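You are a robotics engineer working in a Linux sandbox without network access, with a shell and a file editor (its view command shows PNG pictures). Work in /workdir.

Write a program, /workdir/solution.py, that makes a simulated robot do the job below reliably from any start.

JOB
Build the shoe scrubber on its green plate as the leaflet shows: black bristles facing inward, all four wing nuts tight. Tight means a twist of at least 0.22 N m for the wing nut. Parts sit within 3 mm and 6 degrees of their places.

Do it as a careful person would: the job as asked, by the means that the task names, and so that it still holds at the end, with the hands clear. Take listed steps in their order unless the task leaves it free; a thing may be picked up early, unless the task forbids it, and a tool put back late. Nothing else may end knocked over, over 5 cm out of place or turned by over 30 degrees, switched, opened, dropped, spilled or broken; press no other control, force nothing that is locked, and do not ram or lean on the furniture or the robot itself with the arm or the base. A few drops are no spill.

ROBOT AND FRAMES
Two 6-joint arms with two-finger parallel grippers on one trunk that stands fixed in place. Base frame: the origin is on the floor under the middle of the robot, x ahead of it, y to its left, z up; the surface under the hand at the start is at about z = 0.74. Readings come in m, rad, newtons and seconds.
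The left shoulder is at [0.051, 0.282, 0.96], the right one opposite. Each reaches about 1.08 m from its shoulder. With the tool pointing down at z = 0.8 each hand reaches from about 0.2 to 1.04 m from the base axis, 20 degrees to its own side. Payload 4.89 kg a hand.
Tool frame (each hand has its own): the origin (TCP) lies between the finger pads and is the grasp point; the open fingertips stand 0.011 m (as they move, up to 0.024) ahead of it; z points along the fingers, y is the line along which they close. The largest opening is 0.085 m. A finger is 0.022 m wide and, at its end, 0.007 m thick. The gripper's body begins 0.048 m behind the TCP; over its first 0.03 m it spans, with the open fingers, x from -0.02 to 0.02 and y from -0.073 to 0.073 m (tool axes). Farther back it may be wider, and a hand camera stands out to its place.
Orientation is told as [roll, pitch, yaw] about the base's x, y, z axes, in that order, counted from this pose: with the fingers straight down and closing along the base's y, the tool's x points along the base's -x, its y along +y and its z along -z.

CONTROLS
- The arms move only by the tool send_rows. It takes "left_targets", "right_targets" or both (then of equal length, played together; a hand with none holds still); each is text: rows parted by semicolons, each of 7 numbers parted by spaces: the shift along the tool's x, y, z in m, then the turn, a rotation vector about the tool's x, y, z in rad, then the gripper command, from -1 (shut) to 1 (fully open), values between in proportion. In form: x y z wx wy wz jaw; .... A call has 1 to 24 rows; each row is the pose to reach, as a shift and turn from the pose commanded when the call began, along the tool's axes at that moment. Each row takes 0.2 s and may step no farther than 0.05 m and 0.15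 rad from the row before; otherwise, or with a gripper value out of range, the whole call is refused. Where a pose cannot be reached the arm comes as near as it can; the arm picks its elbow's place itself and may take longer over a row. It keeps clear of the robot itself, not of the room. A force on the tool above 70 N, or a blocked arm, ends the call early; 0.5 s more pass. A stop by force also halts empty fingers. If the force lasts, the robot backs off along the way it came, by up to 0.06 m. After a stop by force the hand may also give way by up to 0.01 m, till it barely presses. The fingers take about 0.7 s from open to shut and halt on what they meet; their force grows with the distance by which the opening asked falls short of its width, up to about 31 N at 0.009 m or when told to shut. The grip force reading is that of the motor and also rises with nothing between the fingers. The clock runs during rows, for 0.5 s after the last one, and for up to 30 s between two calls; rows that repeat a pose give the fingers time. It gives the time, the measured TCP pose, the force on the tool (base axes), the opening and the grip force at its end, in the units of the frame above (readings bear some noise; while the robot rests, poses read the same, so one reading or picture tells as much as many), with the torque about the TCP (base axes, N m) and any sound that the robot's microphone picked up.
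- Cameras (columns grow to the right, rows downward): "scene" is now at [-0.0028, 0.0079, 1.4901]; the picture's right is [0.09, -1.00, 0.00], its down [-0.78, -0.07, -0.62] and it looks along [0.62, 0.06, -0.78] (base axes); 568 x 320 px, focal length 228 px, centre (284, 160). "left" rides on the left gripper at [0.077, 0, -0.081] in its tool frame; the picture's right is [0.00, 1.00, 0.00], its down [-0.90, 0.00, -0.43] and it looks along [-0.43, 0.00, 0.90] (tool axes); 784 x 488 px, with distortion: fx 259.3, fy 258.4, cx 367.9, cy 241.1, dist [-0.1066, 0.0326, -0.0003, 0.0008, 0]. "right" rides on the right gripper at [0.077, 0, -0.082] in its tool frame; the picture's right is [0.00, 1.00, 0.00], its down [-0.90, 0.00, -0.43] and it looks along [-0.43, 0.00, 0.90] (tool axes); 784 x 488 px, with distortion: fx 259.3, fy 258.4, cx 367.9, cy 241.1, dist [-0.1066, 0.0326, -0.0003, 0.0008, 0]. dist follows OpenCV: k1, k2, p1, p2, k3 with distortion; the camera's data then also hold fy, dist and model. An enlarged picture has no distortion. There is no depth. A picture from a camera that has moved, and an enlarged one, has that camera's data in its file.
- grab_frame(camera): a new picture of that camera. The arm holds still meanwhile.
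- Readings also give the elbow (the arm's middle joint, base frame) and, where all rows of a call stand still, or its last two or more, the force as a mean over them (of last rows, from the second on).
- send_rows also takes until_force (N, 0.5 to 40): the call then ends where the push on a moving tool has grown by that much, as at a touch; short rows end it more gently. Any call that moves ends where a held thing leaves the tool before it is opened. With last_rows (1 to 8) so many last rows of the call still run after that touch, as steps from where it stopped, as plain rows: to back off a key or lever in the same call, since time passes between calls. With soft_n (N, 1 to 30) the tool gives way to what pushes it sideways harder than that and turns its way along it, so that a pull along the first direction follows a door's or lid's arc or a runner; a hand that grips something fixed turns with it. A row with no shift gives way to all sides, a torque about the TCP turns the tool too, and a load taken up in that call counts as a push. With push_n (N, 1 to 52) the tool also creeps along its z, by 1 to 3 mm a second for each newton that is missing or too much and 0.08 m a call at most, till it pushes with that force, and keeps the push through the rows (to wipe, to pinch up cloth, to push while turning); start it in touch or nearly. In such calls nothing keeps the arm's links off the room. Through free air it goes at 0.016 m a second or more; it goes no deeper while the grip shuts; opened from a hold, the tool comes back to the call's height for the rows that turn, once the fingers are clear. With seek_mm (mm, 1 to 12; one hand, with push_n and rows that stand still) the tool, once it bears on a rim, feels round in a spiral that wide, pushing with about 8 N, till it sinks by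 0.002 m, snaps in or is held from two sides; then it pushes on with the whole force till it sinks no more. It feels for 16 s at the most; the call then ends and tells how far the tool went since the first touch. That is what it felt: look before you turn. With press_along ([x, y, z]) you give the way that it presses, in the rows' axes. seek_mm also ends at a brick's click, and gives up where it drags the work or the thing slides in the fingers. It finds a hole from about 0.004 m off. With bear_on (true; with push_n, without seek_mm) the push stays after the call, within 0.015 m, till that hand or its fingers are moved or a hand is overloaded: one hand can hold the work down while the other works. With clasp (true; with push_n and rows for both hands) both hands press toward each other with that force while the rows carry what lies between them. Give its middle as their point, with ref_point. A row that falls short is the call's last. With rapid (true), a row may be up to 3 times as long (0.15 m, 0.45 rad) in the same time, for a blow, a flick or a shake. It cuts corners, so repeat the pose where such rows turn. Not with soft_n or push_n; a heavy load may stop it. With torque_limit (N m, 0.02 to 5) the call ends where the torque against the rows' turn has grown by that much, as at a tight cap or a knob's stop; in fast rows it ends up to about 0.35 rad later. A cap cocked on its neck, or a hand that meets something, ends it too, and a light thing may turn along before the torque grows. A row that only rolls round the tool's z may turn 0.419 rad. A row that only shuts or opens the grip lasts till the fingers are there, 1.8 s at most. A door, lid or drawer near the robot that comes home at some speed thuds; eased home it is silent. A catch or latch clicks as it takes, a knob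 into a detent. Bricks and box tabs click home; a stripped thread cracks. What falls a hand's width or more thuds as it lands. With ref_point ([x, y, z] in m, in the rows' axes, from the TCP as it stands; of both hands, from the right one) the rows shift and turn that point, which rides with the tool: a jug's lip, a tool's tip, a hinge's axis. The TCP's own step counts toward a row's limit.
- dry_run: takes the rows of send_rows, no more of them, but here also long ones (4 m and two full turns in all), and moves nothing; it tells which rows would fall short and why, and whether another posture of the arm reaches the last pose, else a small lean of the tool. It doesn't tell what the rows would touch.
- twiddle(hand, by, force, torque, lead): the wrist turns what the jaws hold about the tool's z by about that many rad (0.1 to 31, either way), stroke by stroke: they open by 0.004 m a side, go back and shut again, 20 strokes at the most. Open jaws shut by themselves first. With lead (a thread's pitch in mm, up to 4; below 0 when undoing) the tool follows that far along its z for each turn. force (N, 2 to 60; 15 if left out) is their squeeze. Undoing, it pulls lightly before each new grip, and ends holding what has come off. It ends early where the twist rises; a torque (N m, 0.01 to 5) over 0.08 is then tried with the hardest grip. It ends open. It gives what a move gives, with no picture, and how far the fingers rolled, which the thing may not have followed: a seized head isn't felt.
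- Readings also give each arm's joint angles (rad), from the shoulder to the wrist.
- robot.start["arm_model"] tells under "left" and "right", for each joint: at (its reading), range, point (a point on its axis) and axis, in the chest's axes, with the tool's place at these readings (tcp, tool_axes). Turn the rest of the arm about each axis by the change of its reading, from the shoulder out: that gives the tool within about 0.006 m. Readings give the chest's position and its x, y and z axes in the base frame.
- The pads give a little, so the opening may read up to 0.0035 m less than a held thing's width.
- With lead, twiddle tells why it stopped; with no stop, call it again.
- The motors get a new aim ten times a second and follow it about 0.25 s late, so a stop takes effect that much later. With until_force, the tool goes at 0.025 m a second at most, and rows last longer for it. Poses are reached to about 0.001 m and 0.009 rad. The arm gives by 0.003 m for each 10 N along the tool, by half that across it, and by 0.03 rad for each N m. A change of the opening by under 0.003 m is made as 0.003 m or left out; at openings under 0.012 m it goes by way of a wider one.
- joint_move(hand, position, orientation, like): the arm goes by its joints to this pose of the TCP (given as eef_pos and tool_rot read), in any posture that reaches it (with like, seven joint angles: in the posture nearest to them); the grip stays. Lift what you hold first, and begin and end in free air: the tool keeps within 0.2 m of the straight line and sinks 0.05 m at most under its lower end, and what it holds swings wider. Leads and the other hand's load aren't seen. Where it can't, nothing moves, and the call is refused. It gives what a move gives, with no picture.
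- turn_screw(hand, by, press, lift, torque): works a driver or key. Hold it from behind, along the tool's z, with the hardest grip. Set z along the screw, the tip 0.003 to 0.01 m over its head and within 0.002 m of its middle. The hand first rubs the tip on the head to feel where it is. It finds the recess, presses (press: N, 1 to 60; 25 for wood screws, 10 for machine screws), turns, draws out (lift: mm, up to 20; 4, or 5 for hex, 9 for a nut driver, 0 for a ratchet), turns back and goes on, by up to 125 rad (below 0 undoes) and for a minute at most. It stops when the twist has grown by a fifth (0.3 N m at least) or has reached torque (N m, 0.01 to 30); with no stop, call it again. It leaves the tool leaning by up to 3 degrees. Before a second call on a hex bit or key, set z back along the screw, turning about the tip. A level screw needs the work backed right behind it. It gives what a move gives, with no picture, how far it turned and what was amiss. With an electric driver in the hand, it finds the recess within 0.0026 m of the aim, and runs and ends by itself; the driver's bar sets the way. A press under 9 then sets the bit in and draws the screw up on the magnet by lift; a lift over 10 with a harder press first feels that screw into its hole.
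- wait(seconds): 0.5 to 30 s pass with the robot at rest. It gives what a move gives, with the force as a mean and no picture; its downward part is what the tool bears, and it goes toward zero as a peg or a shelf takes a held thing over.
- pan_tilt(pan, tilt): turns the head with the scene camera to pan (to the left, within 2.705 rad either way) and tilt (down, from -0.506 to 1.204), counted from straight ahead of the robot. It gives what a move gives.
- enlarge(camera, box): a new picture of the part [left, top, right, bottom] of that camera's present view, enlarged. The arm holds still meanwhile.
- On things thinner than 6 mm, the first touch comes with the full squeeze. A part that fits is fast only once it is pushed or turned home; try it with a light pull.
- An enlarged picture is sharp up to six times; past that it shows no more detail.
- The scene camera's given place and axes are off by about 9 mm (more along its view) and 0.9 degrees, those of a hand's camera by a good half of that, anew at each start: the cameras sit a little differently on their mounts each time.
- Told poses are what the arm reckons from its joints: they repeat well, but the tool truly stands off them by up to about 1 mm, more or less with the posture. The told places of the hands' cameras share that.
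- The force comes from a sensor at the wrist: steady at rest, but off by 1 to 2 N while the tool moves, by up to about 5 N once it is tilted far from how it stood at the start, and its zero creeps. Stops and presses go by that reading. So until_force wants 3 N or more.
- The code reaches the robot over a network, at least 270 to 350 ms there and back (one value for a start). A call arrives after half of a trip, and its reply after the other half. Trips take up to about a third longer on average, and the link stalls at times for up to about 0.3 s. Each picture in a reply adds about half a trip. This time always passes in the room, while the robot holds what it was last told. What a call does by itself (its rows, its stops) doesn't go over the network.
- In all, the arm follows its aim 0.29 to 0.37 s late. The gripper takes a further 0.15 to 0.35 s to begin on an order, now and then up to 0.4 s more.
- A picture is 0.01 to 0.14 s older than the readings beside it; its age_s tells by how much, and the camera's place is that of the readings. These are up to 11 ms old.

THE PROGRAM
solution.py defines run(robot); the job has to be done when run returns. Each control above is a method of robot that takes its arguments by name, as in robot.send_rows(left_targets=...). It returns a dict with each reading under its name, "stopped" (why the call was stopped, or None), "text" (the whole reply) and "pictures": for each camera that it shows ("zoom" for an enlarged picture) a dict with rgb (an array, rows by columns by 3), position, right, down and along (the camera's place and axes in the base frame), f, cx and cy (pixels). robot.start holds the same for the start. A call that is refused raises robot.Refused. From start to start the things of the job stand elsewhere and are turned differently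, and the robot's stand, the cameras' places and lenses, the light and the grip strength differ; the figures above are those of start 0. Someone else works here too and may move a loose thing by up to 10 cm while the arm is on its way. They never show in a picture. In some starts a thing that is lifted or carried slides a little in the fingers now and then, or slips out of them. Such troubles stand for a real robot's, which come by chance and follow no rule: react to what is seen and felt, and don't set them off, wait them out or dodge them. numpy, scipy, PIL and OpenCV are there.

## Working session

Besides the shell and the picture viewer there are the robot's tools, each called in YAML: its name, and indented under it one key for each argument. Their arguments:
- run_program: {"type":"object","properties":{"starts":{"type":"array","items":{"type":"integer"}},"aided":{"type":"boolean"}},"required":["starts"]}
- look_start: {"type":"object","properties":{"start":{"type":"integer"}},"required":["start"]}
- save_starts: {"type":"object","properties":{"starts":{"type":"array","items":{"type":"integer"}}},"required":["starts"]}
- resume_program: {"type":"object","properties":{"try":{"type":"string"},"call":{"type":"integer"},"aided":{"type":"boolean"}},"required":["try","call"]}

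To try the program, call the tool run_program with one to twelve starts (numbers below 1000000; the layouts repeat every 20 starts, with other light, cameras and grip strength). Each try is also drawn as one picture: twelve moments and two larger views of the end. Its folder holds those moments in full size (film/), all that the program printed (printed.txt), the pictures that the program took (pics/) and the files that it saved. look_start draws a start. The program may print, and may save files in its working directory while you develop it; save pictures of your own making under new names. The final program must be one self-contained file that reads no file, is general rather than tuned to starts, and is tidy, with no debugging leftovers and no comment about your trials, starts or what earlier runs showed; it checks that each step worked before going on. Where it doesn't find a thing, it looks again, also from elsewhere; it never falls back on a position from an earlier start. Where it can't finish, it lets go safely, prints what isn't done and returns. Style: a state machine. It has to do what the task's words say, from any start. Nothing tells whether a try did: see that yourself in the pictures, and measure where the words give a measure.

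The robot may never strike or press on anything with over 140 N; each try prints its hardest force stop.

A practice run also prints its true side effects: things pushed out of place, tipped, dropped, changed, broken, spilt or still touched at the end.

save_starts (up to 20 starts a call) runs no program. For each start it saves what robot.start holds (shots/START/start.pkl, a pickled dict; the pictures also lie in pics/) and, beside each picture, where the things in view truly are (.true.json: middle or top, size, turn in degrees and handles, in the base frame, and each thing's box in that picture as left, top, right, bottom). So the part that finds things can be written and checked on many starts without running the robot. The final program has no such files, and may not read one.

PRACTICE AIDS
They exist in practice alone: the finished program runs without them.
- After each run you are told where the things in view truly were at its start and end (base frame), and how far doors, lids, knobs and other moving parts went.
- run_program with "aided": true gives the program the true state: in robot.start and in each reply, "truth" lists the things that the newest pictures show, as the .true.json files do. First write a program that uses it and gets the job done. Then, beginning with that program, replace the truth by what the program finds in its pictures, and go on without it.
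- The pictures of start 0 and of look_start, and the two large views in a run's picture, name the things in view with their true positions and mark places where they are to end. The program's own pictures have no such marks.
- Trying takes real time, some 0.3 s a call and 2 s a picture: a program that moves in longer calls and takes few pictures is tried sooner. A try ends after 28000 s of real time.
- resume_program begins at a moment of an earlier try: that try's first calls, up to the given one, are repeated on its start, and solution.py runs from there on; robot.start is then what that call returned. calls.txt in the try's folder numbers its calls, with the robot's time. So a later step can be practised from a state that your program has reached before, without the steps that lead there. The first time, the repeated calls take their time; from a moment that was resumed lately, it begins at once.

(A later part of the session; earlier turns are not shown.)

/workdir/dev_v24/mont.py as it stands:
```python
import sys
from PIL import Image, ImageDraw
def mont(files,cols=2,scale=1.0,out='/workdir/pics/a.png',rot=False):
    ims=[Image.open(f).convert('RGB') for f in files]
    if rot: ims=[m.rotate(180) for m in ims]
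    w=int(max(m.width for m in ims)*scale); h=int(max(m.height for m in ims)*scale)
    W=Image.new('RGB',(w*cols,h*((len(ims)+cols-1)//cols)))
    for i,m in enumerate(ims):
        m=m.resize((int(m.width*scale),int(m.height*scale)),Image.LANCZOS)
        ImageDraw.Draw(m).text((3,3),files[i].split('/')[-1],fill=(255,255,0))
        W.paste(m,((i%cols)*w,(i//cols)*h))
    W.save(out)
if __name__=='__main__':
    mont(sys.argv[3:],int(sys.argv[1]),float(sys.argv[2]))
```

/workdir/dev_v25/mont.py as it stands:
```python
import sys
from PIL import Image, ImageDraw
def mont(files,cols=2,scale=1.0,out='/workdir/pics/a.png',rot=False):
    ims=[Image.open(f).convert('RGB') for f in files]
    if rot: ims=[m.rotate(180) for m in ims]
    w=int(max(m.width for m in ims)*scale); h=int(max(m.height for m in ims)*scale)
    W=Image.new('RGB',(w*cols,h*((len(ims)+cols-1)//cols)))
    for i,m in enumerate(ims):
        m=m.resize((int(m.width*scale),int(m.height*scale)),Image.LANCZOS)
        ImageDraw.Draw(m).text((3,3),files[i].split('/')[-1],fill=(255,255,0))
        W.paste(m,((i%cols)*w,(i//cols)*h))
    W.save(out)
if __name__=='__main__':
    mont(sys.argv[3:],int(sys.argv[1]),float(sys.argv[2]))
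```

run_program:
  starts: [106,107,108,109,110]

```text
start 106: the program ran to its end; ended at 2293 s after 959 calls; force stops 0; side effects: none; picture: runs/040_start106/film.png
truly, at the start (base frame, m): green scrubber plate middle [0.57, 0.006, 0.789], turned -92.0 degrees; red bottom brush middle [0.622, 0.182, 0.769], turned -90.0 degrees; red bottom brush middle [0.622, 0.246, 0.769], turned -90.0 degrees; red bottom brush middle [0.622, 0.31, 0.769], turned -90.0 degrees; scraper bar middle [0.62, 0.38, 0.766], turned 0.0 degrees; black side brush middle [0.622, -0.179, 0.764], turned -90.0 degrees; scraper bar middle [0.62, -0.37, 0.766], turned 0.0 degrees; black side brush middle [0.622, -0.269, 0.764], turned -90.0 degrees; spacer sleeve middle [0.42, 0.344, 0.749], turned 96.0 degrees; spacer sleeve middle [0.379, 0.188, 0.755], turned 19.0 degrees; spacer sleeve middle [0.396, 0.367, 0.755], turned 49.0 degrees; spacer sleeve middle [0.359, 0.232, 0.755], turned 88.0 degrees; wing nut middle [0.433, -0.404, 0.748], turned 46.0 degrees; wing nut middle [0.382, -0.292, 0.748], turned 118.0 degrees; wing nut middle [0.464, -0.229, 0.757], turned 165.0 degrees; wing nut middle [0.426, -0.279, 0.748], turned 69.0 degrees
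truly, at the end (base frame, m): green scrubber plate middle [0.569, 0.006, 0.789], turned -92.0 degrees; red bottom brush middle [0.572, 0.056, 0.77], turned -92.0 degrees; red bottom brush middle [0.568, -0.044, 0.77], turned -92.0 degrees; red bottom brush middle [0.57, 0.006, 0.77], turned -92.0 degrees; scraper bar middle [0.652, 0.004, 0.775], turned -93.0 degrees; black side brush middle [0.574, 0.086, 0.807], turned -93.0 degrees; scraper bar middle [0.486, 0.01, 0.775], turned 88.0 degrees; black side brush middle [0.566, -0.073, 0.807], turned 87.0 degrees; spacer sleeve middle [0.648, -0.09, 0.777], turned -11.0 degrees; spacer sleeve middle [0.656, 0.095, 0.777], turned 31.0 degrees; spacer sleeve middle [0.482, -0.083, 0.777], turned 63.0 degrees; spacer sleeve middle [0.491, 0.103, 0.777], turned 86.0 degrees; wing nut middle [0.648, -0.09, 0.833], turned -135.0 degrees; wing nut middle [0.482, -0.083, 0.833], turned 47.0 degrees; wing nut middle [0.49, 0.103, 0.833], turned 48.0 degrees; wing nut middle [0.656, 0.096, 0.833], turned -45.0 degrees
red brush built in
red brush built in
red brush built in
insert: the scraper bar does not go home
scraper bar built in
scraper bar built in
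sleeve built in
sleeve built in
sleeve built in
sleeve built in
side brush built in
verify: the side brush is not home
side brush built in
wing nut built in
wing nut built in
wing nut built in
wing nut built in
The shoe scrubber is built.

start 107: the program ran to its end; ended at 2205 s after 877 calls; force stops 0; side effects: none; picture: runs/040_start107/film.png
truly, at the start (base frame, m): green scrubber plate middle [0.797, 0.059, 0.789], turned -87.0 degrees; red bottom brush middle [0.822, 0.232, 0.769], turned -90.0 degrees; red bottom brush middle [0.822, 0.296, 0.769], turned -90.0 degrees; red bottom brush middle [0.918, 0.347, 0.769], turned 86.0 degrees; scraper bar middle [0.863, 0.428, 0.766], turned 174.0 degrees; black side brush middle [0.822, -0.13, 0.764], turned -90.0 degrees; scraper bar middle [0.844, -0.33, 0.766], turned -155.0 degrees; black side brush middle [0.822, -0.22, 0.764], turned -90.0 degrees; spacer sleeve middle [0.715, 0.362, 0.764], turned -78.0 degrees; spacer sleeve middle [0.703, 0.402, 0.764], turned 110.0 degrees; spacer sleeve middle [0.589, 0.409, 0.755], turned -138.0 degrees; spacer sleeve middle [0.629, 0.434, 0.755], turned 178.0 degrees; wing nut middle [0.618, -0.238, 0.748], turned -178.0 degrees; wing nut middle [0.587, -0.138, 0.748], turned -114.0 degrees; wing nut middle [0.612, -0.196, 0.748], turned 29.0 degrees; wing nut middle [0.685, -0.231, 0.757], turned 15.0 degrees
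truly, at the end (base frame, m): green scrubber plate middle [0.772, 0.062, 0.789], turned -86.0 degrees; red bottom brush middle [0.768, 0.112, 0.77], turned -86.0 degrees; red bottom brush middle [0.775, 0.012, 0.77], turned -86.0 degrees; red bottom brush middle [0.773, 0.062, 0.77], turned 94.0 degrees; scraper bar middle [0.69, 0.057, 0.775], turned -86.0 degrees; black side brush middle [0.768, 0.141, 0.807], turned -86.0 degrees; scraper bar middle [0.855, 0.068, 0.775], turned -86.0 degrees; black side brush middle [0.778, -0.017, 0.807], turned 94.0 degrees; spacer sleeve middle [0.696, -0.036, 0.777], turned -46.0 degrees; spacer sleeve middle [0.862, -0.025, 0.777], turned 99.0 degrees; spacer sleeve middle [0.849, 0.161, 0.777], turned -150.0 degrees; spacer sleeve middle [0.683, 0.149, 0.777], turned 149.0 degrees; wing nut middle [0.862, -0.025, 0.833], turned -7.0 degrees; wing nut middle [0.696, -0.036, 0.833], turned 180.0 degrees; wing nut middle [0.849, 0.161, 0.833], turned 145.0 degrees; wing nut middle [0.683, 0.149, 0.833], turned 140.0 degrees
red brush built in
red brush built in
red brush built in
insert: stopped in row 5 (left hand): the held thing left the tool; the commanded pose is now the measured one
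scraper bar built in
scraper bar built in
sleeve built in
sleeve built in
sleeve built in
sleeve built in
side brush built in
side brush built in
wing nut built in
wing nut built in
wing nut built in
wing nut built in
The shoe scrubber is built.

start 108: the program ran to its end; ended at 2357 s after 973 calls; force stops 0; side effects: none; picture: runs/040_start108/film.png
truly, at the start (base frame, m): green scrubber plate middle [0.658, 0.005, 0.789], turned -84.0 degrees; red bottom brush middle [0.722, 0.182, 0.769], turned -90.0 degrees; red bottom brush middle [0.722, 0.246, 0.769], turned -90.0 degrees; red bottom brush middle [0.743, 0.337, 0.769], turned -89.0 degrees; scraper bar middle [0.72, 0.38, 0.766], turned 0.0 degrees; black side brush middle [0.722, -0.179, 0.764], turned -90.0 degrees; scraper bar middle [0.711, -0.389, 0.766], turned 33.0 degrees; black side brush middle [0.722, -0.269, 0.764], turned -90.0 degrees; spacer sleeve middle [0.534, 0.241, 0.749], turned 86.0 degrees; spacer sleeve middle [0.53, 0.31, 0.749], turned -87.0 degrees; spacer sleeve middle [0.44, 0.356, 0.755], turned -113.0 degrees; spacer sleeve middle [0.389, 0.203, 0.755], turned 20.0 degrees; wing nut middle [0.529, -0.205, 0.748], turned 3.0 degrees; wing nut middle [0.5, -0.253, 0.748], turned -121.0 degrees; wing nut middle [0.518, -0.428, 0.748], turned -17.0 degrees; wing nut middle [0.582, -0.39, 0.757], turned 172.0 degrees
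truly, at the end (base frame, m): green scrubber plate middle [0.658, 0.005, 0.789], turned -84.0 degrees; red bottom brush middle [0.653, 0.055, 0.77], turned -84.0 degrees; red bottom brush middle [0.658, 0.006, 0.77], turned -84.0 degrees; red bottom brush middle [0.664, -0.044, 0.77], turned -84.0 degrees; scraper bar middle [0.575, -0.005, 0.775], turned -84.0 degrees; black side brush middle [0.666, -0.075, 0.807], turned 96.0 degrees; scraper bar middle [0.741, 0.014, 0.775], turned 96.0 degrees; black side brush middle [0.649, 0.085, 0.807], turned -84.0 degrees; spacer sleeve middle [0.586, -0.096, 0.777], turned -2.0 degrees; spacer sleeve middle [0.751, -0.078, 0.777], turned 106.0 degrees; spacer sleeve middle [0.566, 0.088, 0.777], turned -152.0 degrees; spacer sleeve middle [0.73, 0.106, 0.777], turned 16.0 degrees; wing nut middle [0.565, 0.089, 0.833], turned 131.0 degrees; wing nut middle [0.585, -0.096, 0.833], turned -2.0 degrees; wing nut middle [0.73, 0.106, 0.833], turned 143.0 degrees; wing nut middle [0.751, -0.078, 0.833], turned 174.0 degrees
red brush built in
red brush built in
red brush built in
pick: the scraper bar has moved
scraper bar built in
scraper bar built in
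sleeve built in
sleeve built in
set_down: the sleeve did not meet the table
sleeve built in
set_down: stopped in row 1 (left hand): the held thing left the tool; the commanded pose is now the measured one
sleeve built in
side brush built in
side brush built in
wing nut built in
wing nut built in
wing nut built in
wing nut built in
The shoe scrubber is built.

start 109: the program ran to its end; ended at 1987 s after 827 calls; force stops 0; side effects: none; picture: runs/040_start109/film.png
truly, at the start (base frame, m): green scrubber plate middle [0.731, 0.067, 0.789], turned -1.0 degrees; red bottom brush middle [0.772, 0.232, 0.769], turned -90.0 degrees; red bottom brush middle [0.772, 0.296, 0.769], turned -90.0 degrees; red bottom brush middle [0.772, 0.36, 0.769], turned -90.0 degrees; scraper bar middle [0.77, 0.43, 0.766], turned 0.0 degrees; black side brush middle [0.772, -0.13, 0.764], turned -90.0 degrees; scraper bar middle [0.869, -0.339, 0.766], turned 34.0 degrees; black side brush middle [0.772, -0.22, 0.764], turned -90.0 degrees; spacer sleeve middle [0.631, 0.274, 0.764], turned 102.0 degrees; spacer sleeve middle [0.5, 0.43, 0.755], turned -83.0 degrees; spacer sleeve middle [0.467, 0.255, 0.755], turned -175.0 degrees; spacer sleeve middle [0.556, 0.322, 0.755], turned -67.0 degrees; wing nut middle [0.618, -0.358, 0.748], turned 9.0 degrees; wing nut middle [0.556, -0.293, 0.748], turned 168.0 degrees; wing nut middle [0.546, -0.117, 0.748], turned 166.0 degrees; wing nut middle [0.614, -0.274, 0.757], turned 54.0 degrees
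truly, at the end (base frame, m): green scrubber plate middle [0.731, 0.067, 0.789], turned -1.0 degrees; red bottom brush middle [0.731, 0.068, 0.77], turned 179.0 degrees; red bottom brush middle [0.681, 0.068, 0.77], turned 179.0 degrees; red bottom brush middle [0.781, 0.067, 0.77], turned 179.0 degrees; scraper bar middle [0.732, 0.15, 0.775], turned -1.0 degrees; black side brush middle [0.81, 0.066, 0.807], turned 179.0 degrees; scraper bar middle [0.73, -0.016, 0.775], turned -1.0 degrees; black side brush middle [0.651, 0.069, 0.807], turned -1.0 degrees; spacer sleeve middle [0.64, 0.152, 0.777], turned 88.0 degrees; spacer sleeve middle [0.826, 0.148, 0.777], turned -115.0 degrees; spacer sleeve middle [0.823, -0.017, 0.777], turned 170.0 degrees; spacer sleeve middle [0.637, -0.014, 0.777], turned -98.0 degrees; wing nut middle [0.825, 0.148, 0.833], turned -44.0 degrees; wing nut middle [0.639, 0.152, 0.833], turned -37.0 degrees; wing nut middle [0.636, -0.014, 0.833], turned 6.0 degrees; wing nut middle [0.822, -0.018, 0.833], turned -102.0 degrees
red brush built in
red brush built in
red brush built in
scraper bar built in
scraper bar built in
sleeve built in
sleeve built in
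sleeve built in
sleeve built in
side brush built in
side brush built in
wing nut built in
wing nut built in
wing nut built in
inspect: the wing nut is not where it was
wing nut built in
The shoe scrubber is built.

start 110: the program ran to its end; ended at 2218 s after 881 calls; force stops 0; side effects: none; picture: runs/040_start110/film.png
truly, at the start (base frame, m): green scrubber plate middle [0.698, 0.042, 0.789], turned -90.0 degrees; red bottom brush middle [0.722, 0.232, 0.769], turned -90.0 degrees; red bottom brush middle [0.722, 0.296, 0.769], turned -90.0 degrees; red bottom brush middle [0.722, 0.36, 0.769], turned -90.0 degrees; scraper bar middle [0.752, 0.458, 0.766], turned 158.0 degrees; black side brush middle [0.722, -0.13, 0.764], turned -90.0 degrees; scraper bar middle [0.72, -0.32, 0.766], turned 0.0 degrees; black side brush middle [0.722, -0.22, 0.764], turned -90.0 degrees; spacer sleeve middle [0.507, 0.259, 0.755], turned 143.0 degrees; spacer sleeve middle [0.575, 0.41, 0.764], turned 132.0 degrees; spacer sleeve middle [0.383, 0.354, 0.755], turned 54.0 degrees; spacer sleeve middle [0.531, 0.352, 0.749], turned 93.0 degrees; wing nut middle [0.522, -0.295, 0.748], turned -115.0 degrees; wing nut middle [0.499, -0.149, 0.748], turned -121.0 degrees; wing nut middle [0.586, -0.387, 0.748], turned -141.0 degrees; wing nut middle [0.554, -0.137, 0.757], turned 93.0 degrees
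truly, at the end (base frame, m): green scrubber plate middle [0.698, 0.042, 0.789], turned -90.0 degrees; red bottom brush middle [0.698, 0.042, 0.77], turned -90.0 degrees; red bottom brush middle [0.698, -0.008, 0.77], turned -90.0 degrees; red bottom brush middle [0.698, 0.092, 0.77], turned -90.0 degrees; scraper bar middle [0.781, 0.042, 0.775], turned 90.0 degrees; black side brush middle [0.699, -0.037, 0.807], turned 90.0 degrees; scraper bar middle [0.615, 0.042, 0.775], turned 91.0 degrees; black side brush middle [0.698, 0.122, 0.807], turned -90.0 degrees; spacer sleeve middle [0.781, 0.135, 0.777], turned 129.0 degrees; spacer sleeve middle [0.615, 0.134, 0.777], turned 87.0 degrees; spacer sleeve middle [0.616, -0.051, 0.777], turned 8.0 degrees; spacer sleeve middle [0.782, -0.051, 0.777], turned 141.0 degrees; wing nut middle [0.781, 0.135, 0.833], turned -40.0 degrees; wing nut middle [0.616, -0.051, 0.833], turned 50.0 degrees; wing nut middle [0.615, 0.135, 0.833], turned -38.0 degrees; wing nut middle [0.782, -0.051, 0.833], turned 175.0 degrees
pick: the red brush has moved
red brush built in
red brush built in
red brush built in
scraper bar built in
scraper bar built in
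sleeve built in
sleeve built in
sleeve built in
sleeve built in
side brush built in
side brush built in
wing nut built in
wing nut built in
wing nut built in
inspect: the wing nut is not where it was
wing nut built in
The shoe scrubber is built.
```

```bash
cd /workdir; md5sum solution.py dev_v27/solution_final.py; ls runs | tail -7
```

```text
22f579d4500b67d577480583acee6c24  solution.py
22f579d4500b67d577480583acee6c24  dev_v27/solution_final.py
038_start103
039_start103
040_start106
040_start107
040_start108
040_start109
040_start110
```

run_program:
  starts: [143,151,153,155,157]

```text
start 143: the program ran to its end; ended at 2194 s after 873 calls; force stops 0; side effects: none; picture: runs/041_start143/film.png
truly, at the start (base frame, m): green scrubber plate middle [0.636, 0.057, 0.789], turned -84.0 degrees; red bottom brush middle [0.672, 0.232, 0.769], turned -90.0 degrees; red bottom brush middle [0.672, 0.296, 0.769], turned -90.0 degrees; red bottom brush middle [0.672, 0.36, 0.769], turned -90.0 degrees; scraper bar middle [0.717, 0.404, 0.766], turned -1.0 degrees; black side brush middle [0.672, -0.13, 0.764], turned -90.0 degrees; scraper bar middle [0.765, -0.384, 0.746], turned 179.0 degrees; black side brush middle [0.672, -0.22, 0.764], turned -90.0 degrees; spacer sleeve middle [0.369, 0.276, 0.755], turned 131.0 degrees; spacer sleeve middle [0.57, 0.417, 0.764], turned 20.0 degrees; spacer sleeve middle [0.46, 0.308, 0.755], turned 137.0 degrees; spacer sleeve middle [0.534, 0.406, 0.764], turned -170.0 degrees; wing nut middle [0.44, -0.162, 0.748], turned 57.0 degrees; wing nut middle [0.458, -0.344, 0.748], turned 6.0 degrees; wing nut middle [0.493, -0.255, 0.748], turned 179.0 degrees; wing nut middle [0.457, -0.219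, 0.748], turned -3.0 degrees
truly, at the end (base frame, m): green scrubber plate middle [0.636, 0.057, 0.789], turned -84.0 degrees; red bottom brush middle [0.636, 0.057, 0.77], turned -84.0 degrees; red bottom brush middle [0.641, 0.007, 0.77], turned -84.0 degrees; red bottom brush middle [0.631, 0.106, 0.77], turned -84.0 degrees; scraper bar middle [0.719, 0.065, 0.775], turned -84.0 degrees; black side brush middle [0.644, -0.023, 0.807], turned 96.0 degrees; scraper bar middle [0.553, 0.048, 0.775], turned -84.0 degrees; black side brush middle [0.627, 0.136, 0.807], turned -84.0 degrees; spacer sleeve middle [0.728, -0.027, 0.777], turned 107.0 degrees; spacer sleeve middle [0.709, 0.157, 0.777], turned -4.0 degrees; spacer sleeve middle [0.563, -0.045, 0.777], turned 113.0 degrees; spacer sleeve middle [0.544, 0.141, 0.777], turned 104.0 degrees; wing nut middle [0.709, 0.158, 0.833], turned 145.0 degrees; wing nut middle [0.563, -0.044, 0.833], turned -4.0 degrees; wing nut middle [0.728, -0.027, 0.833], turned 131.0 degrees; wing nut middle [0.544, 0.141, 0.833], turned -35.0 degrees
red brush built in
pick: the red brush has moved
red brush built in
red brush built in
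insert: stopped in row 5 (left hand): the held thing left the tool; the commanded pose is now the measured one
scraper bar built in
scraper bar built in
sleeve built in
sleeve built in
sleeve built in
sleeve built in
side brush built in
side brush built in
wing nut built in
wing nut built in
wing nut built in
wing nut built in
The shoe scrubber is built.

start 151: the program ran to its end; ended at 1958 s after 818 calls; force stops 0; side effects: none; picture: runs/041_start151/film.png
truly, at the start (base frame, m): green scrubber plate middle [0.757, -0.009, 0.789], turned -179.0 degrees; red bottom brush middle [0.801, 0.155, 0.769], turned -100.0 degrees; red bottom brush middle [0.772, 0.237, 0.769], turned -91.0 degrees; red bottom brush middle [0.773, 0.301, 0.769], turned -91.0 degrees; scraper bar middle [0.844, 0.392, 0.766], turned -162.0 degrees; black side brush middle [0.772, -0.18, 0.764], turned -90.0 degrees; scraper bar middle [0.8, -0.357, 0.766], turned 161.0 degrees; black side brush middle [0.772, -0.27, 0.764], turned -90.0 degrees; spacer sleeve middle [0.618, 0.37, 0.764], turned 179.0 degrees; spacer sleeve middle [0.505, 0.198, 0.755], turned -58.0 degrees; spacer sleeve middle [0.585, 0.221, 0.749], turned 93.0 degrees; spacer sleeve middle [0.496, 0.26, 0.755], turned 92.0 degrees; wing nut middle [0.562, -0.253, 0.748], turned -87.0 degrees; wing nut middle [0.62, -0.189, 0.757], turned 18.0 degrees; wing nut middle [0.606, -0.43, 0.748], turned -90.0 degrees; wing nut middle [0.572, -0.374, 0.748], turned 65.0 degrees
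truly, at the end (base frame, m): green scrubber plate middle [0.757, -0.009, 0.789], turned -179.0 degrees; red bottom brush middle [0.757, -0.009, 0.77], turned -179.0 degrees; red bottom brush middle [0.807, -0.007, 0.77], turned -179.0 degrees; red bottom brush middle [0.707, -0.011, 0.77], turned -179.0 degrees; scraper bar middle [0.755, 0.074, 0.775], turned -179.0 degrees; black side brush middle [0.837, -0.008, 0.807], turned -179.0 degrees; scraper bar middle [0.758, -0.092, 0.775], turned -179.0 degrees; black side brush middle [0.677, -0.01, 0.807], turned 1.0 degrees; spacer sleeve middle [0.662, 0.072, 0.777], turned 146.0 degrees; spacer sleeve middle [0.666, -0.093, 0.777], turned -73.0 degrees; spacer sleeve middle [0.852, -0.09, 0.777], turned 69.0 degrees; spacer sleeve middle [0.849, 0.076, 0.777], turned 51.0 degrees; wing nut middle [0.665, -0.094, 0.833], turned -11.0 degrees; wing nut middle [0.848, 0.076, 0.833], turned 139.0 degrees; wing nut middle [0.662, 0.072, 0.833], turned -101.0 degrees; wing nut middle [0.851, -0.09, 0.833], turned -103.0 degrees
red brush built in
red brush built in
red brush built in
scraper bar built in
scraper bar built in
sleeve built in
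pick: the sleeve has moved
sleeve built in
sleeve built in
sleeve built in
side brush built in
side brush built in
wing nut built in
wing nut built in
wing nut built in
wing nut built in
The shoe scrubber is built.

start 153: the program ran to its end; ended at 2314 s after 937 calls; force stops 0; side effects: none; picture: runs/041_start153/film.png
truly, at the start (base frame, m): green scrubber plate middle [0.702, 0.144, 0.789], turned -89.0 degrees; red bottom brush middle [0.756, 0.312, 0.769], turned -85.0 degrees; red bottom brush middle [0.722, 0.396, 0.769], turned -90.0 degrees; red bottom brush middle [0.722, 0.46, 0.769], turned -90.0 degrees; scraper bar middle [0.816, 0.544, 0.766], turned -9.0 degrees; black side brush middle [0.722, -0.03, 0.764], turned -90.0 degrees; scraper bar middle [0.645, -0.21, 0.766], turned 170.0 degrees; black side brush middle [0.722, -0.12, 0.764], turned -90.0 degrees; spacer sleeve middle [0.492, 0.496, 0.755], turned 176.0 degrees; spacer sleeve middle [0.456, 0.456, 0.755], turned -171.0 degrees; spacer sleeve middle [0.525, 0.41, 0.749], turned -76.0 degrees; spacer sleeve middle [0.58, 0.44, 0.764], turned 6.0 degrees; wing nut middle [0.486, 0.005, 0.748], turned -178.0 degrees; wing nut middle [0.521, -0.119, 0.748], turned -64.0 degrees; wing nut middle [0.578, -0.069, 0.757], turned 94.0 degrees; wing nut middle [0.575, -0.266, 0.748], turned 169.0 degrees
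truly, at the end (base frame, m): green scrubber plate middle [0.702, 0.144, 0.789], turned -89.0 degrees; red bottom brush middle [0.703, 0.094, 0.77], turned -89.0 degrees; red bottom brush middle [0.702, 0.144, 0.77], turned -89.0 degrees; red bottom brush middle [0.702, 0.194, 0.77], turned -89.0 degrees; scraper bar middle [0.619, 0.143, 0.775], turned -89.0 degrees; black side brush middle [0.702, 0.224, 0.807], turned -89.0 degrees; scraper bar middle [0.785, 0.145, 0.775], turned 91.0 degrees; black side brush middle [0.704, 0.065, 0.807], turned 91.0 degrees; spacer sleeve middle [0.783, 0.239, 0.777], turned 148.0 degrees; spacer sleeve middle [0.618, 0.236, 0.777], turned 160.0 degrees; spacer sleeve middle [0.787, 0.052, 0.777], turned -141.0 degrees; spacer sleeve middle [0.621, 0.049, 0.777], turned -68.0 degrees; wing nut middle [0.621, 0.05, 0.833], turned -128.0 degrees; wing nut middle [0.618, 0.236, 0.833], turned -20.0 degrees; wing nut middle [0.787, 0.053, 0.833], turned -131.0 degrees; wing nut middle [0.784, 0.239, 0.833], turned 155.0 degrees
red brush built in
red brush built in
red brush built in
scraper bar built in
scraper bar built in
sleeve built in
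sleeve built in
sleeve built in
sleeve built in
side brush built in
side brush built in
wing nut built in
set_down: stopped in row 17 (right hand): the held thing left the tool; the commanded pose is now the measured one
wing nut built in
set_down: stopped in row 4 (left hand): the held thing left the tool; the commanded pose is now the measured one
wing nut built in
inspect: the wing nut is not where it was
inspect: the wing nut is not where it was
wing nut built in
The shoe scrubber is built.

start 155: the program ran to its end; ended at 2732 s after 1107 calls; force stops 0; side effects: none; picture: runs/041_start155/film.png
truly, at the start (base frame, m): green scrubber plate middle [0.661, 0.002, 0.789], turned -86.0 degrees; red bottom brush middle [0.724, 0.186, 0.769], turned -91.0 degrees; red bottom brush middle [0.725, 0.25, 0.769], turned -91.0 degrees; red bottom brush middle [0.726, 0.314, 0.769], turned -91.0 degrees; scraper bar middle [0.598, 0.417, 0.765], turned -155.0 degrees; black side brush middle [0.722, -0.18, 0.764], turned -90.0 degrees; scraper bar middle [0.72, -0.37, 0.766], turned 0.0 degrees; black side brush middle [0.741, -0.286, 0.764], turned 86.0 degrees; spacer sleeve middle [0.445, 0.213, 0.755], turned -69.0 degrees; spacer sleeve middle [0.598, 0.328, 0.764], turned 115.0 degrees; spacer sleeve middle [0.512, 0.209, 0.755], turned 129.0 degrees; spacer sleeve middle [0.543, 0.321, 0.755], turned 172.0 degrees; wing nut middle [0.505, -0.301, 0.748], turned 114.0 degrees; wing nut middle [0.487, -0.146, 0.748], turned -104.0 degrees; wing nut middle [0.546, -0.193, 0.748], turned 37.0 degrees; wing nut middle [0.571, -0.288, 0.757], turned -170.0 degrees
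truly, at the end (base frame, m): green scrubber plate middle [0.661, 0.002, 0.789], turned -86.0 degrees; red bottom brush middle [0.664, -0.048, 0.77], turned 94.0 degrees; red bottom brush middle [0.658, 0.052, 0.77], turned -86.0 degrees; red bottom brush middle [0.662, 0.002, 0.77], turned -86.0 degrees; scraper bar middle [0.745, 0.008, 0.775], turned -86.0 degrees; black side brush middle [0.656, 0.082, 0.807], turned -86.0 degrees; scraper bar middle [0.578, -0.003, 0.775], turned 94.0 degrees; black side brush middle [0.667, -0.077, 0.807], turned 94.0 degrees; spacer sleeve middle [0.751, -0.086, 0.777], turned -88.0 degrees; spacer sleeve middle [0.738, 0.1, 0.777], turned 90.0 degrees; spacer sleeve middle [0.573, 0.089, 0.777], turned 119.0 degrees; spacer sleeve middle [0.586, -0.097, 0.777], turned 131.0 degrees; wing nut middle [0.585, -0.097, 0.833], turned -6.0 degrees; wing nut middle [0.572, 0.089, 0.833], turned -53.0 degrees; wing nut middle [0.738, 0.101, 0.833], turned 144.0 degrees; wing nut middle [0.751, -0.085, 0.833], turned -93.0 degrees
red brush built in
red brush built in
insert: stopped in row 4 (left hand): the held thing left the tool; the commanded pose is now the measured one
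red brush built in
scraper bar built in
scraper bar built in
sleeve built in
sleeve built in
sleeve built in
sleeve built in
side brush built in
side brush built in
wing nut built in
set_down: stopped in row 15 (right hand): the held thing left the tool; the commanded pose is now the measured one
set_down: stopped in row 17 (left hand): the held thing left the tool; the commanded pose is now the measured one
inspect: the wing nut is not where it was
pick: the wing nut has moved
wing nut built in
pick: the wing nut does not come up
wing nut built in
pick: the left hand met something on its way down
pick: the right hand met something on its way down
wing nut built in
The shoe scrubber is built.

start 157: the program ran to its end; ended at 1928 s after 765 calls; force stops 0; side effects: none; picture: runs/041_start157/film.png
truly, at the start (base frame, m): green scrubber plate middle [0.622, 0.155, 0.789], turned -90.0 degrees; red bottom brush middle [0.672, 0.332, 0.769], turned -90.0 degrees; red bottom brush middle [0.672, 0.396, 0.769], turned -90.0 degrees; red bottom brush middle [0.701, 0.486, 0.769], turned 88.0 degrees; scraper bar middle [0.668, 0.549, 0.766], turned -175.0 degrees; black side brush middle [0.672, -0.03, 0.764], turned -90.0 degrees; scraper bar middle [0.753, -0.243, 0.766], turned 38.0 degrees; black side brush middle [0.672, -0.12, 0.764], turned -90.0 degrees; spacer sleeve middle [0.422, 0.494, 0.755], turned 61.0 degrees; spacer sleeve middle [0.404, 0.397, 0.755], turned -112.0 degrees; spacer sleeve middle [0.449, 0.403, 0.755], turned -104.0 degrees; spacer sleeve middle [0.451, 0.452, 0.755], turned 105.0 degrees; wing nut middle [0.484, -0.145, 0.748], turned 76.0 degrees; wing nut middle [0.469, -0.03, 0.748], turned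 163.0 degrees; wing nut middle [0.536, -0.098, 0.757], turned -177.0 degrees; wing nut middle [0.442, -0.076, 0.748], turned 43.0 degrees
truly, at the end (base frame, m): green scrubber plate middle [0.622, 0.155, 0.789], turned -90.0 degrees; red bottom brush middle [0.621, 0.104, 0.77], turned -90.0 degrees; red bottom brush middle [0.622, 0.205, 0.77], turned -90.0 degrees; red bottom brush middle [0.622, 0.154, 0.77], turned 90.0 degrees; scraper bar middle [0.705, 0.155, 0.775], turned 90.0 degrees; black side brush middle [0.622, 0.234, 0.807], turned -90.0 degrees; scraper bar middle [0.538, 0.155, 0.775], turned 90.0 degrees; black side brush middle [0.622, 0.075, 0.807], turned 90.0 degrees; spacer sleeve middle [0.539, 0.062, 0.777], turned -4.0 degrees; spacer sleeve middle [0.54, 0.248, 0.777], turned -127.0 degrees; spacer sleeve middle [0.705, 0.247, 0.777], turned -151.0 degrees; spacer sleeve middle [0.705, 0.061, 0.777], turned 91.0 degrees; wing nut middle [0.539, 0.248, 0.833], turned -102.0 degrees; wing nut middle [0.539, 0.062, 0.833], turned -57.0 degrees; wing nut middle [0.705, 0.248, 0.833], turned 155.0 degrees; wing nut middle [0.705, 0.062, 0.833], turned 141.0 degrees
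red brush built in
red brush built in
red brush built in
scraper bar built in
scraper bar built in
sleeve built in
sleeve built in
sleeve built in
sleeve built in
side brush built in
side brush built in
wing nut built in
wing nut built in
wing nut built in
wing nut built in
The shoe scrubber is built.
```

```bash
cd /workdir; md5sum solution.py dev_v27/solution_final.py; awk 'length>120' solution.py | wc -l; grep -n "open(\|pickle\|truth\|imwrite\|np.load" solution.py; ls runs/041_start155 runs/041_start155/film
cat > /tmp/chk.py <<'EOF'
import numpy as np
# true end states as told: plate (x, y, turn); red, bars, side brushes (x, y, turn); sleeves, nuts (x, y)
E={106:((569,6,-92),[(572,56,-92),(568,-44,-92),(570,6,-92)],[(652,4,-93),(486,10,88)],[(574,86,-93),(566,-73,87)],[(648,-90),(656,95),(482,-83),(491,103),(648,-90),(482,-83),(490,103),(656,96)]),
107:((772,62,-86),[(768,112,-86),(775,12,-86),(773,62,94)],[(690,57,-86),(855,68,-86)],[(768,141,-86),(778,-17,94)],[(696,-36),(862,-25),(849,161),(683,149)]),
108:((658,5,-84),[(653,55,-84),(658,6,-84),(664,-44,-84)],[(575,-5,-84),(741,14,96)],[(666,-75,96),(649,85,-84)],[(586,-96),(751,-78),(566,88),(730,106),(565,89),(585,-96)]),
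109:((731,67,-1),[(731,68,179),(681,68,179),(781,67,179)],[(732,150,-1),(730,-16,-1)],[(810,66,179),(651,69,-1)],[(640,152),(826,148),(823,-17),(637,-14),(825,148),(639,152),(636,-14),(822,-18)]),
110:((698,42,-90),[(698,42,-90),(698,-8,-90),(698,92,-90)],[(781,42,90),(615,42,91)],[(699,-37,90),(698,122,-90)],[(781,135),(615,134),(616,-51),(782,-51),(615,135)]),
143:((636,57,-84),[(636,57,-84),(641,7,-84),(631,106,-84)],[(719,65,-84),(553,48,-84)],[(644,-23,96),(627,136,-84)],[(728,-27),(709,157),(563,-45),(544,141),(709,158),(563,-44)]),
151:((757,-9,-179),[(757,-9,-179),(807,-7,-179),(707,-11,-179)],[(755,74,-179),(758,-92,-179)],[(837,-8,-179),(677,-10,1)],[(662,72),(666,-93),(852,-90),(849,76),(665,-94),(848,76),(851,-90)]),
153:((702,144,-89),[(703,94,-89),(702,144,-89),(702,194,-89)],[(619,143,-89),(785,145,91)],[(702,224,-89),(704,65,91)],[(783,239),(618,236),(787,52),(621,49),(621,50),(787,53),(784,239)]),
155:((661,2,-86),[(664,-48,94),(658,52,-86),(662,2,-86)],[(745,8,-86),(578,-3,94)],[(656,82,-86),(667,-77,94)],[(751,-86),(738,100),(573,89),(586,-97),(585,-97),(572,89),(738,101),(751,-85)]),
157:((622,155,-90),[(621,104,-90),(622,205,-90),(622,154,90)],[(705,155,90),(538,155,90)],[(622,234,-90),(622,75,90)],[(539,62),(540,248),(705,247),(705,61),(539,248),(705,248),(705,62)])}
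P=[[(0,0),(50,0),(-50,0)],[(0,83),(0,-83)],[(79.5,0),(-79.5,0)],[(x,y) for x in(93,-93) for y in(83,-83)]]
for s,(pl,*G) in E.items():
    a=np.radians(pl[2]); R=np.array([[np.cos(a),np.sin(a)],[-np.sin(a),np.cos(a)]])
    d=max(np.linalg.norm(R@(np.array(p[:2])-pl[:2])-np.array(Q),axis=1).min() for g,Q in zip(G,P) for p in g)
    t=max(abs((p[2]-pl[2]+90)%180-90) for g in G[:3] for p in g)
    print(s,'worst offset %.1f mm, worst turn %d deg'%(d,t))
EOF
python /tmp/chk.py; for d in runs/040_* runs/041_*; do grep -c "left the tool" $d/printed.txt; done | tr '\n' ' '
python dev/mont.py 4 0.6 $(for d in runs/040_* runs/041_*; do ls $d/pics/*zoom.png | sort -t/ -k4 -n | tail -1; done)
```

```text
22f579d4500b67d577480583acee6c24  solution.py
22f579d4500b67d577480583acee6c24  dev_v27/solution_final.py
0
runs/041_start155:
calls.txt
film
film.png
pics
printed.txt
solution.py

runs/041_start155/film:
00_0s.png
01_50s.png
02_131s.png
03_253s.png
04_392s.png
05_606s.png
06_936s.png
07_1155s.png
08_1426s.png
09_1757s.png
10_2401s.png
11_2732s.png
106 worst offset 2.3 mm, worst turn 1 deg
107 worst offset 1.6 mm, worst turn 0 deg
108 worst offset 1.4 mm, worst turn 0 deg
109 worst offset 1.0 mm, worst turn 0 deg
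110 worst offset 1.1 mm, worst turn 1 deg
143 worst offset 1.2 mm, worst turn 0 deg
151 worst offset 1.1 mm, worst turn 0 deg
153 worst offset 1.5 mm, worst turn 0 deg
155 worst offset 1.4 mm, worst turn 0 deg
157 worst offset 1.4 mm, worst turn 0 deg
0 1 1 0 0 1 0 2 3 0 
```

View /workdir/runs/041_start155/film.png

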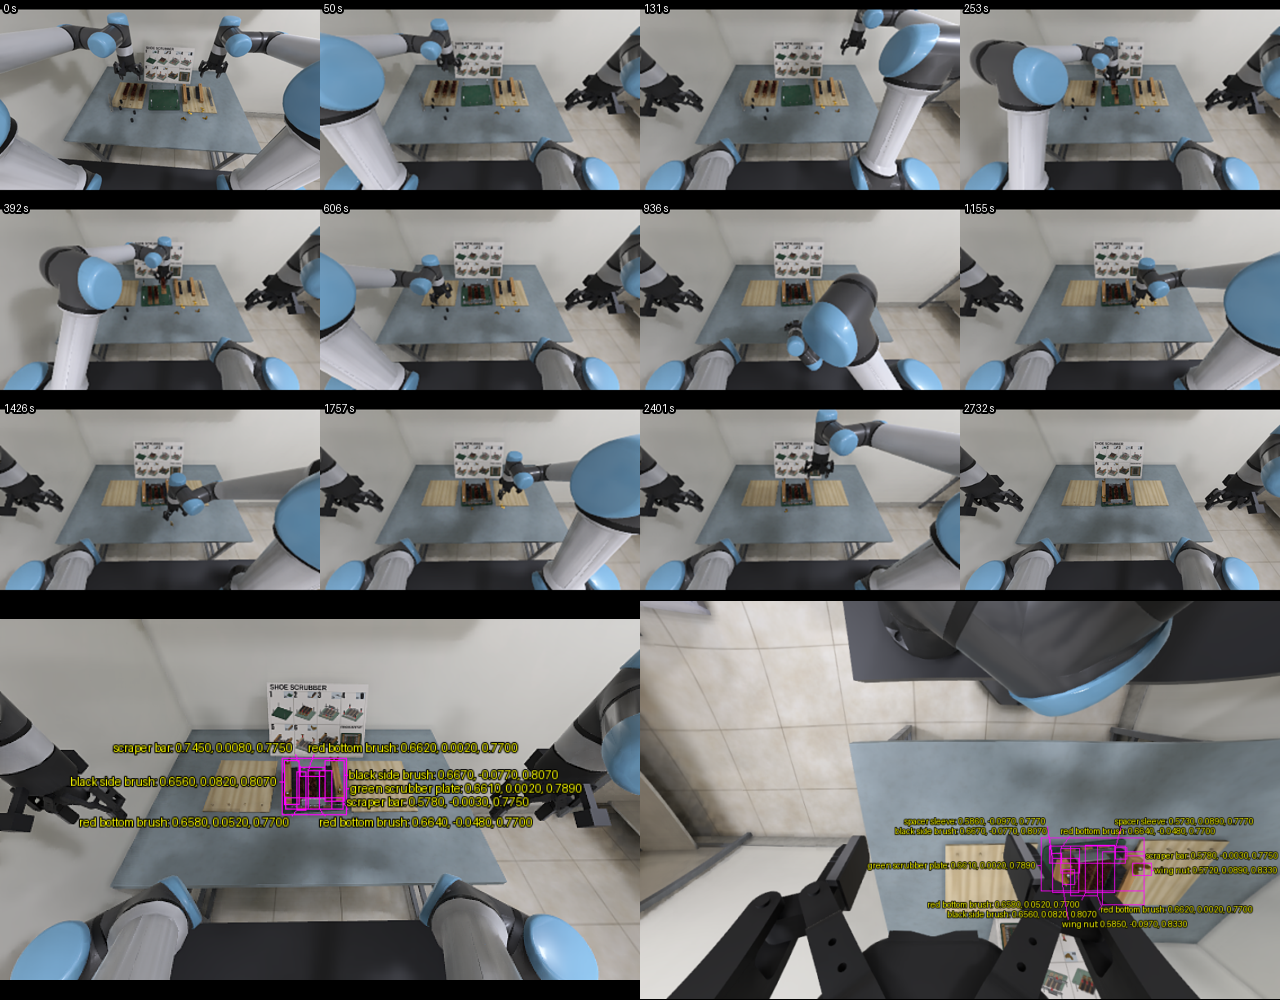

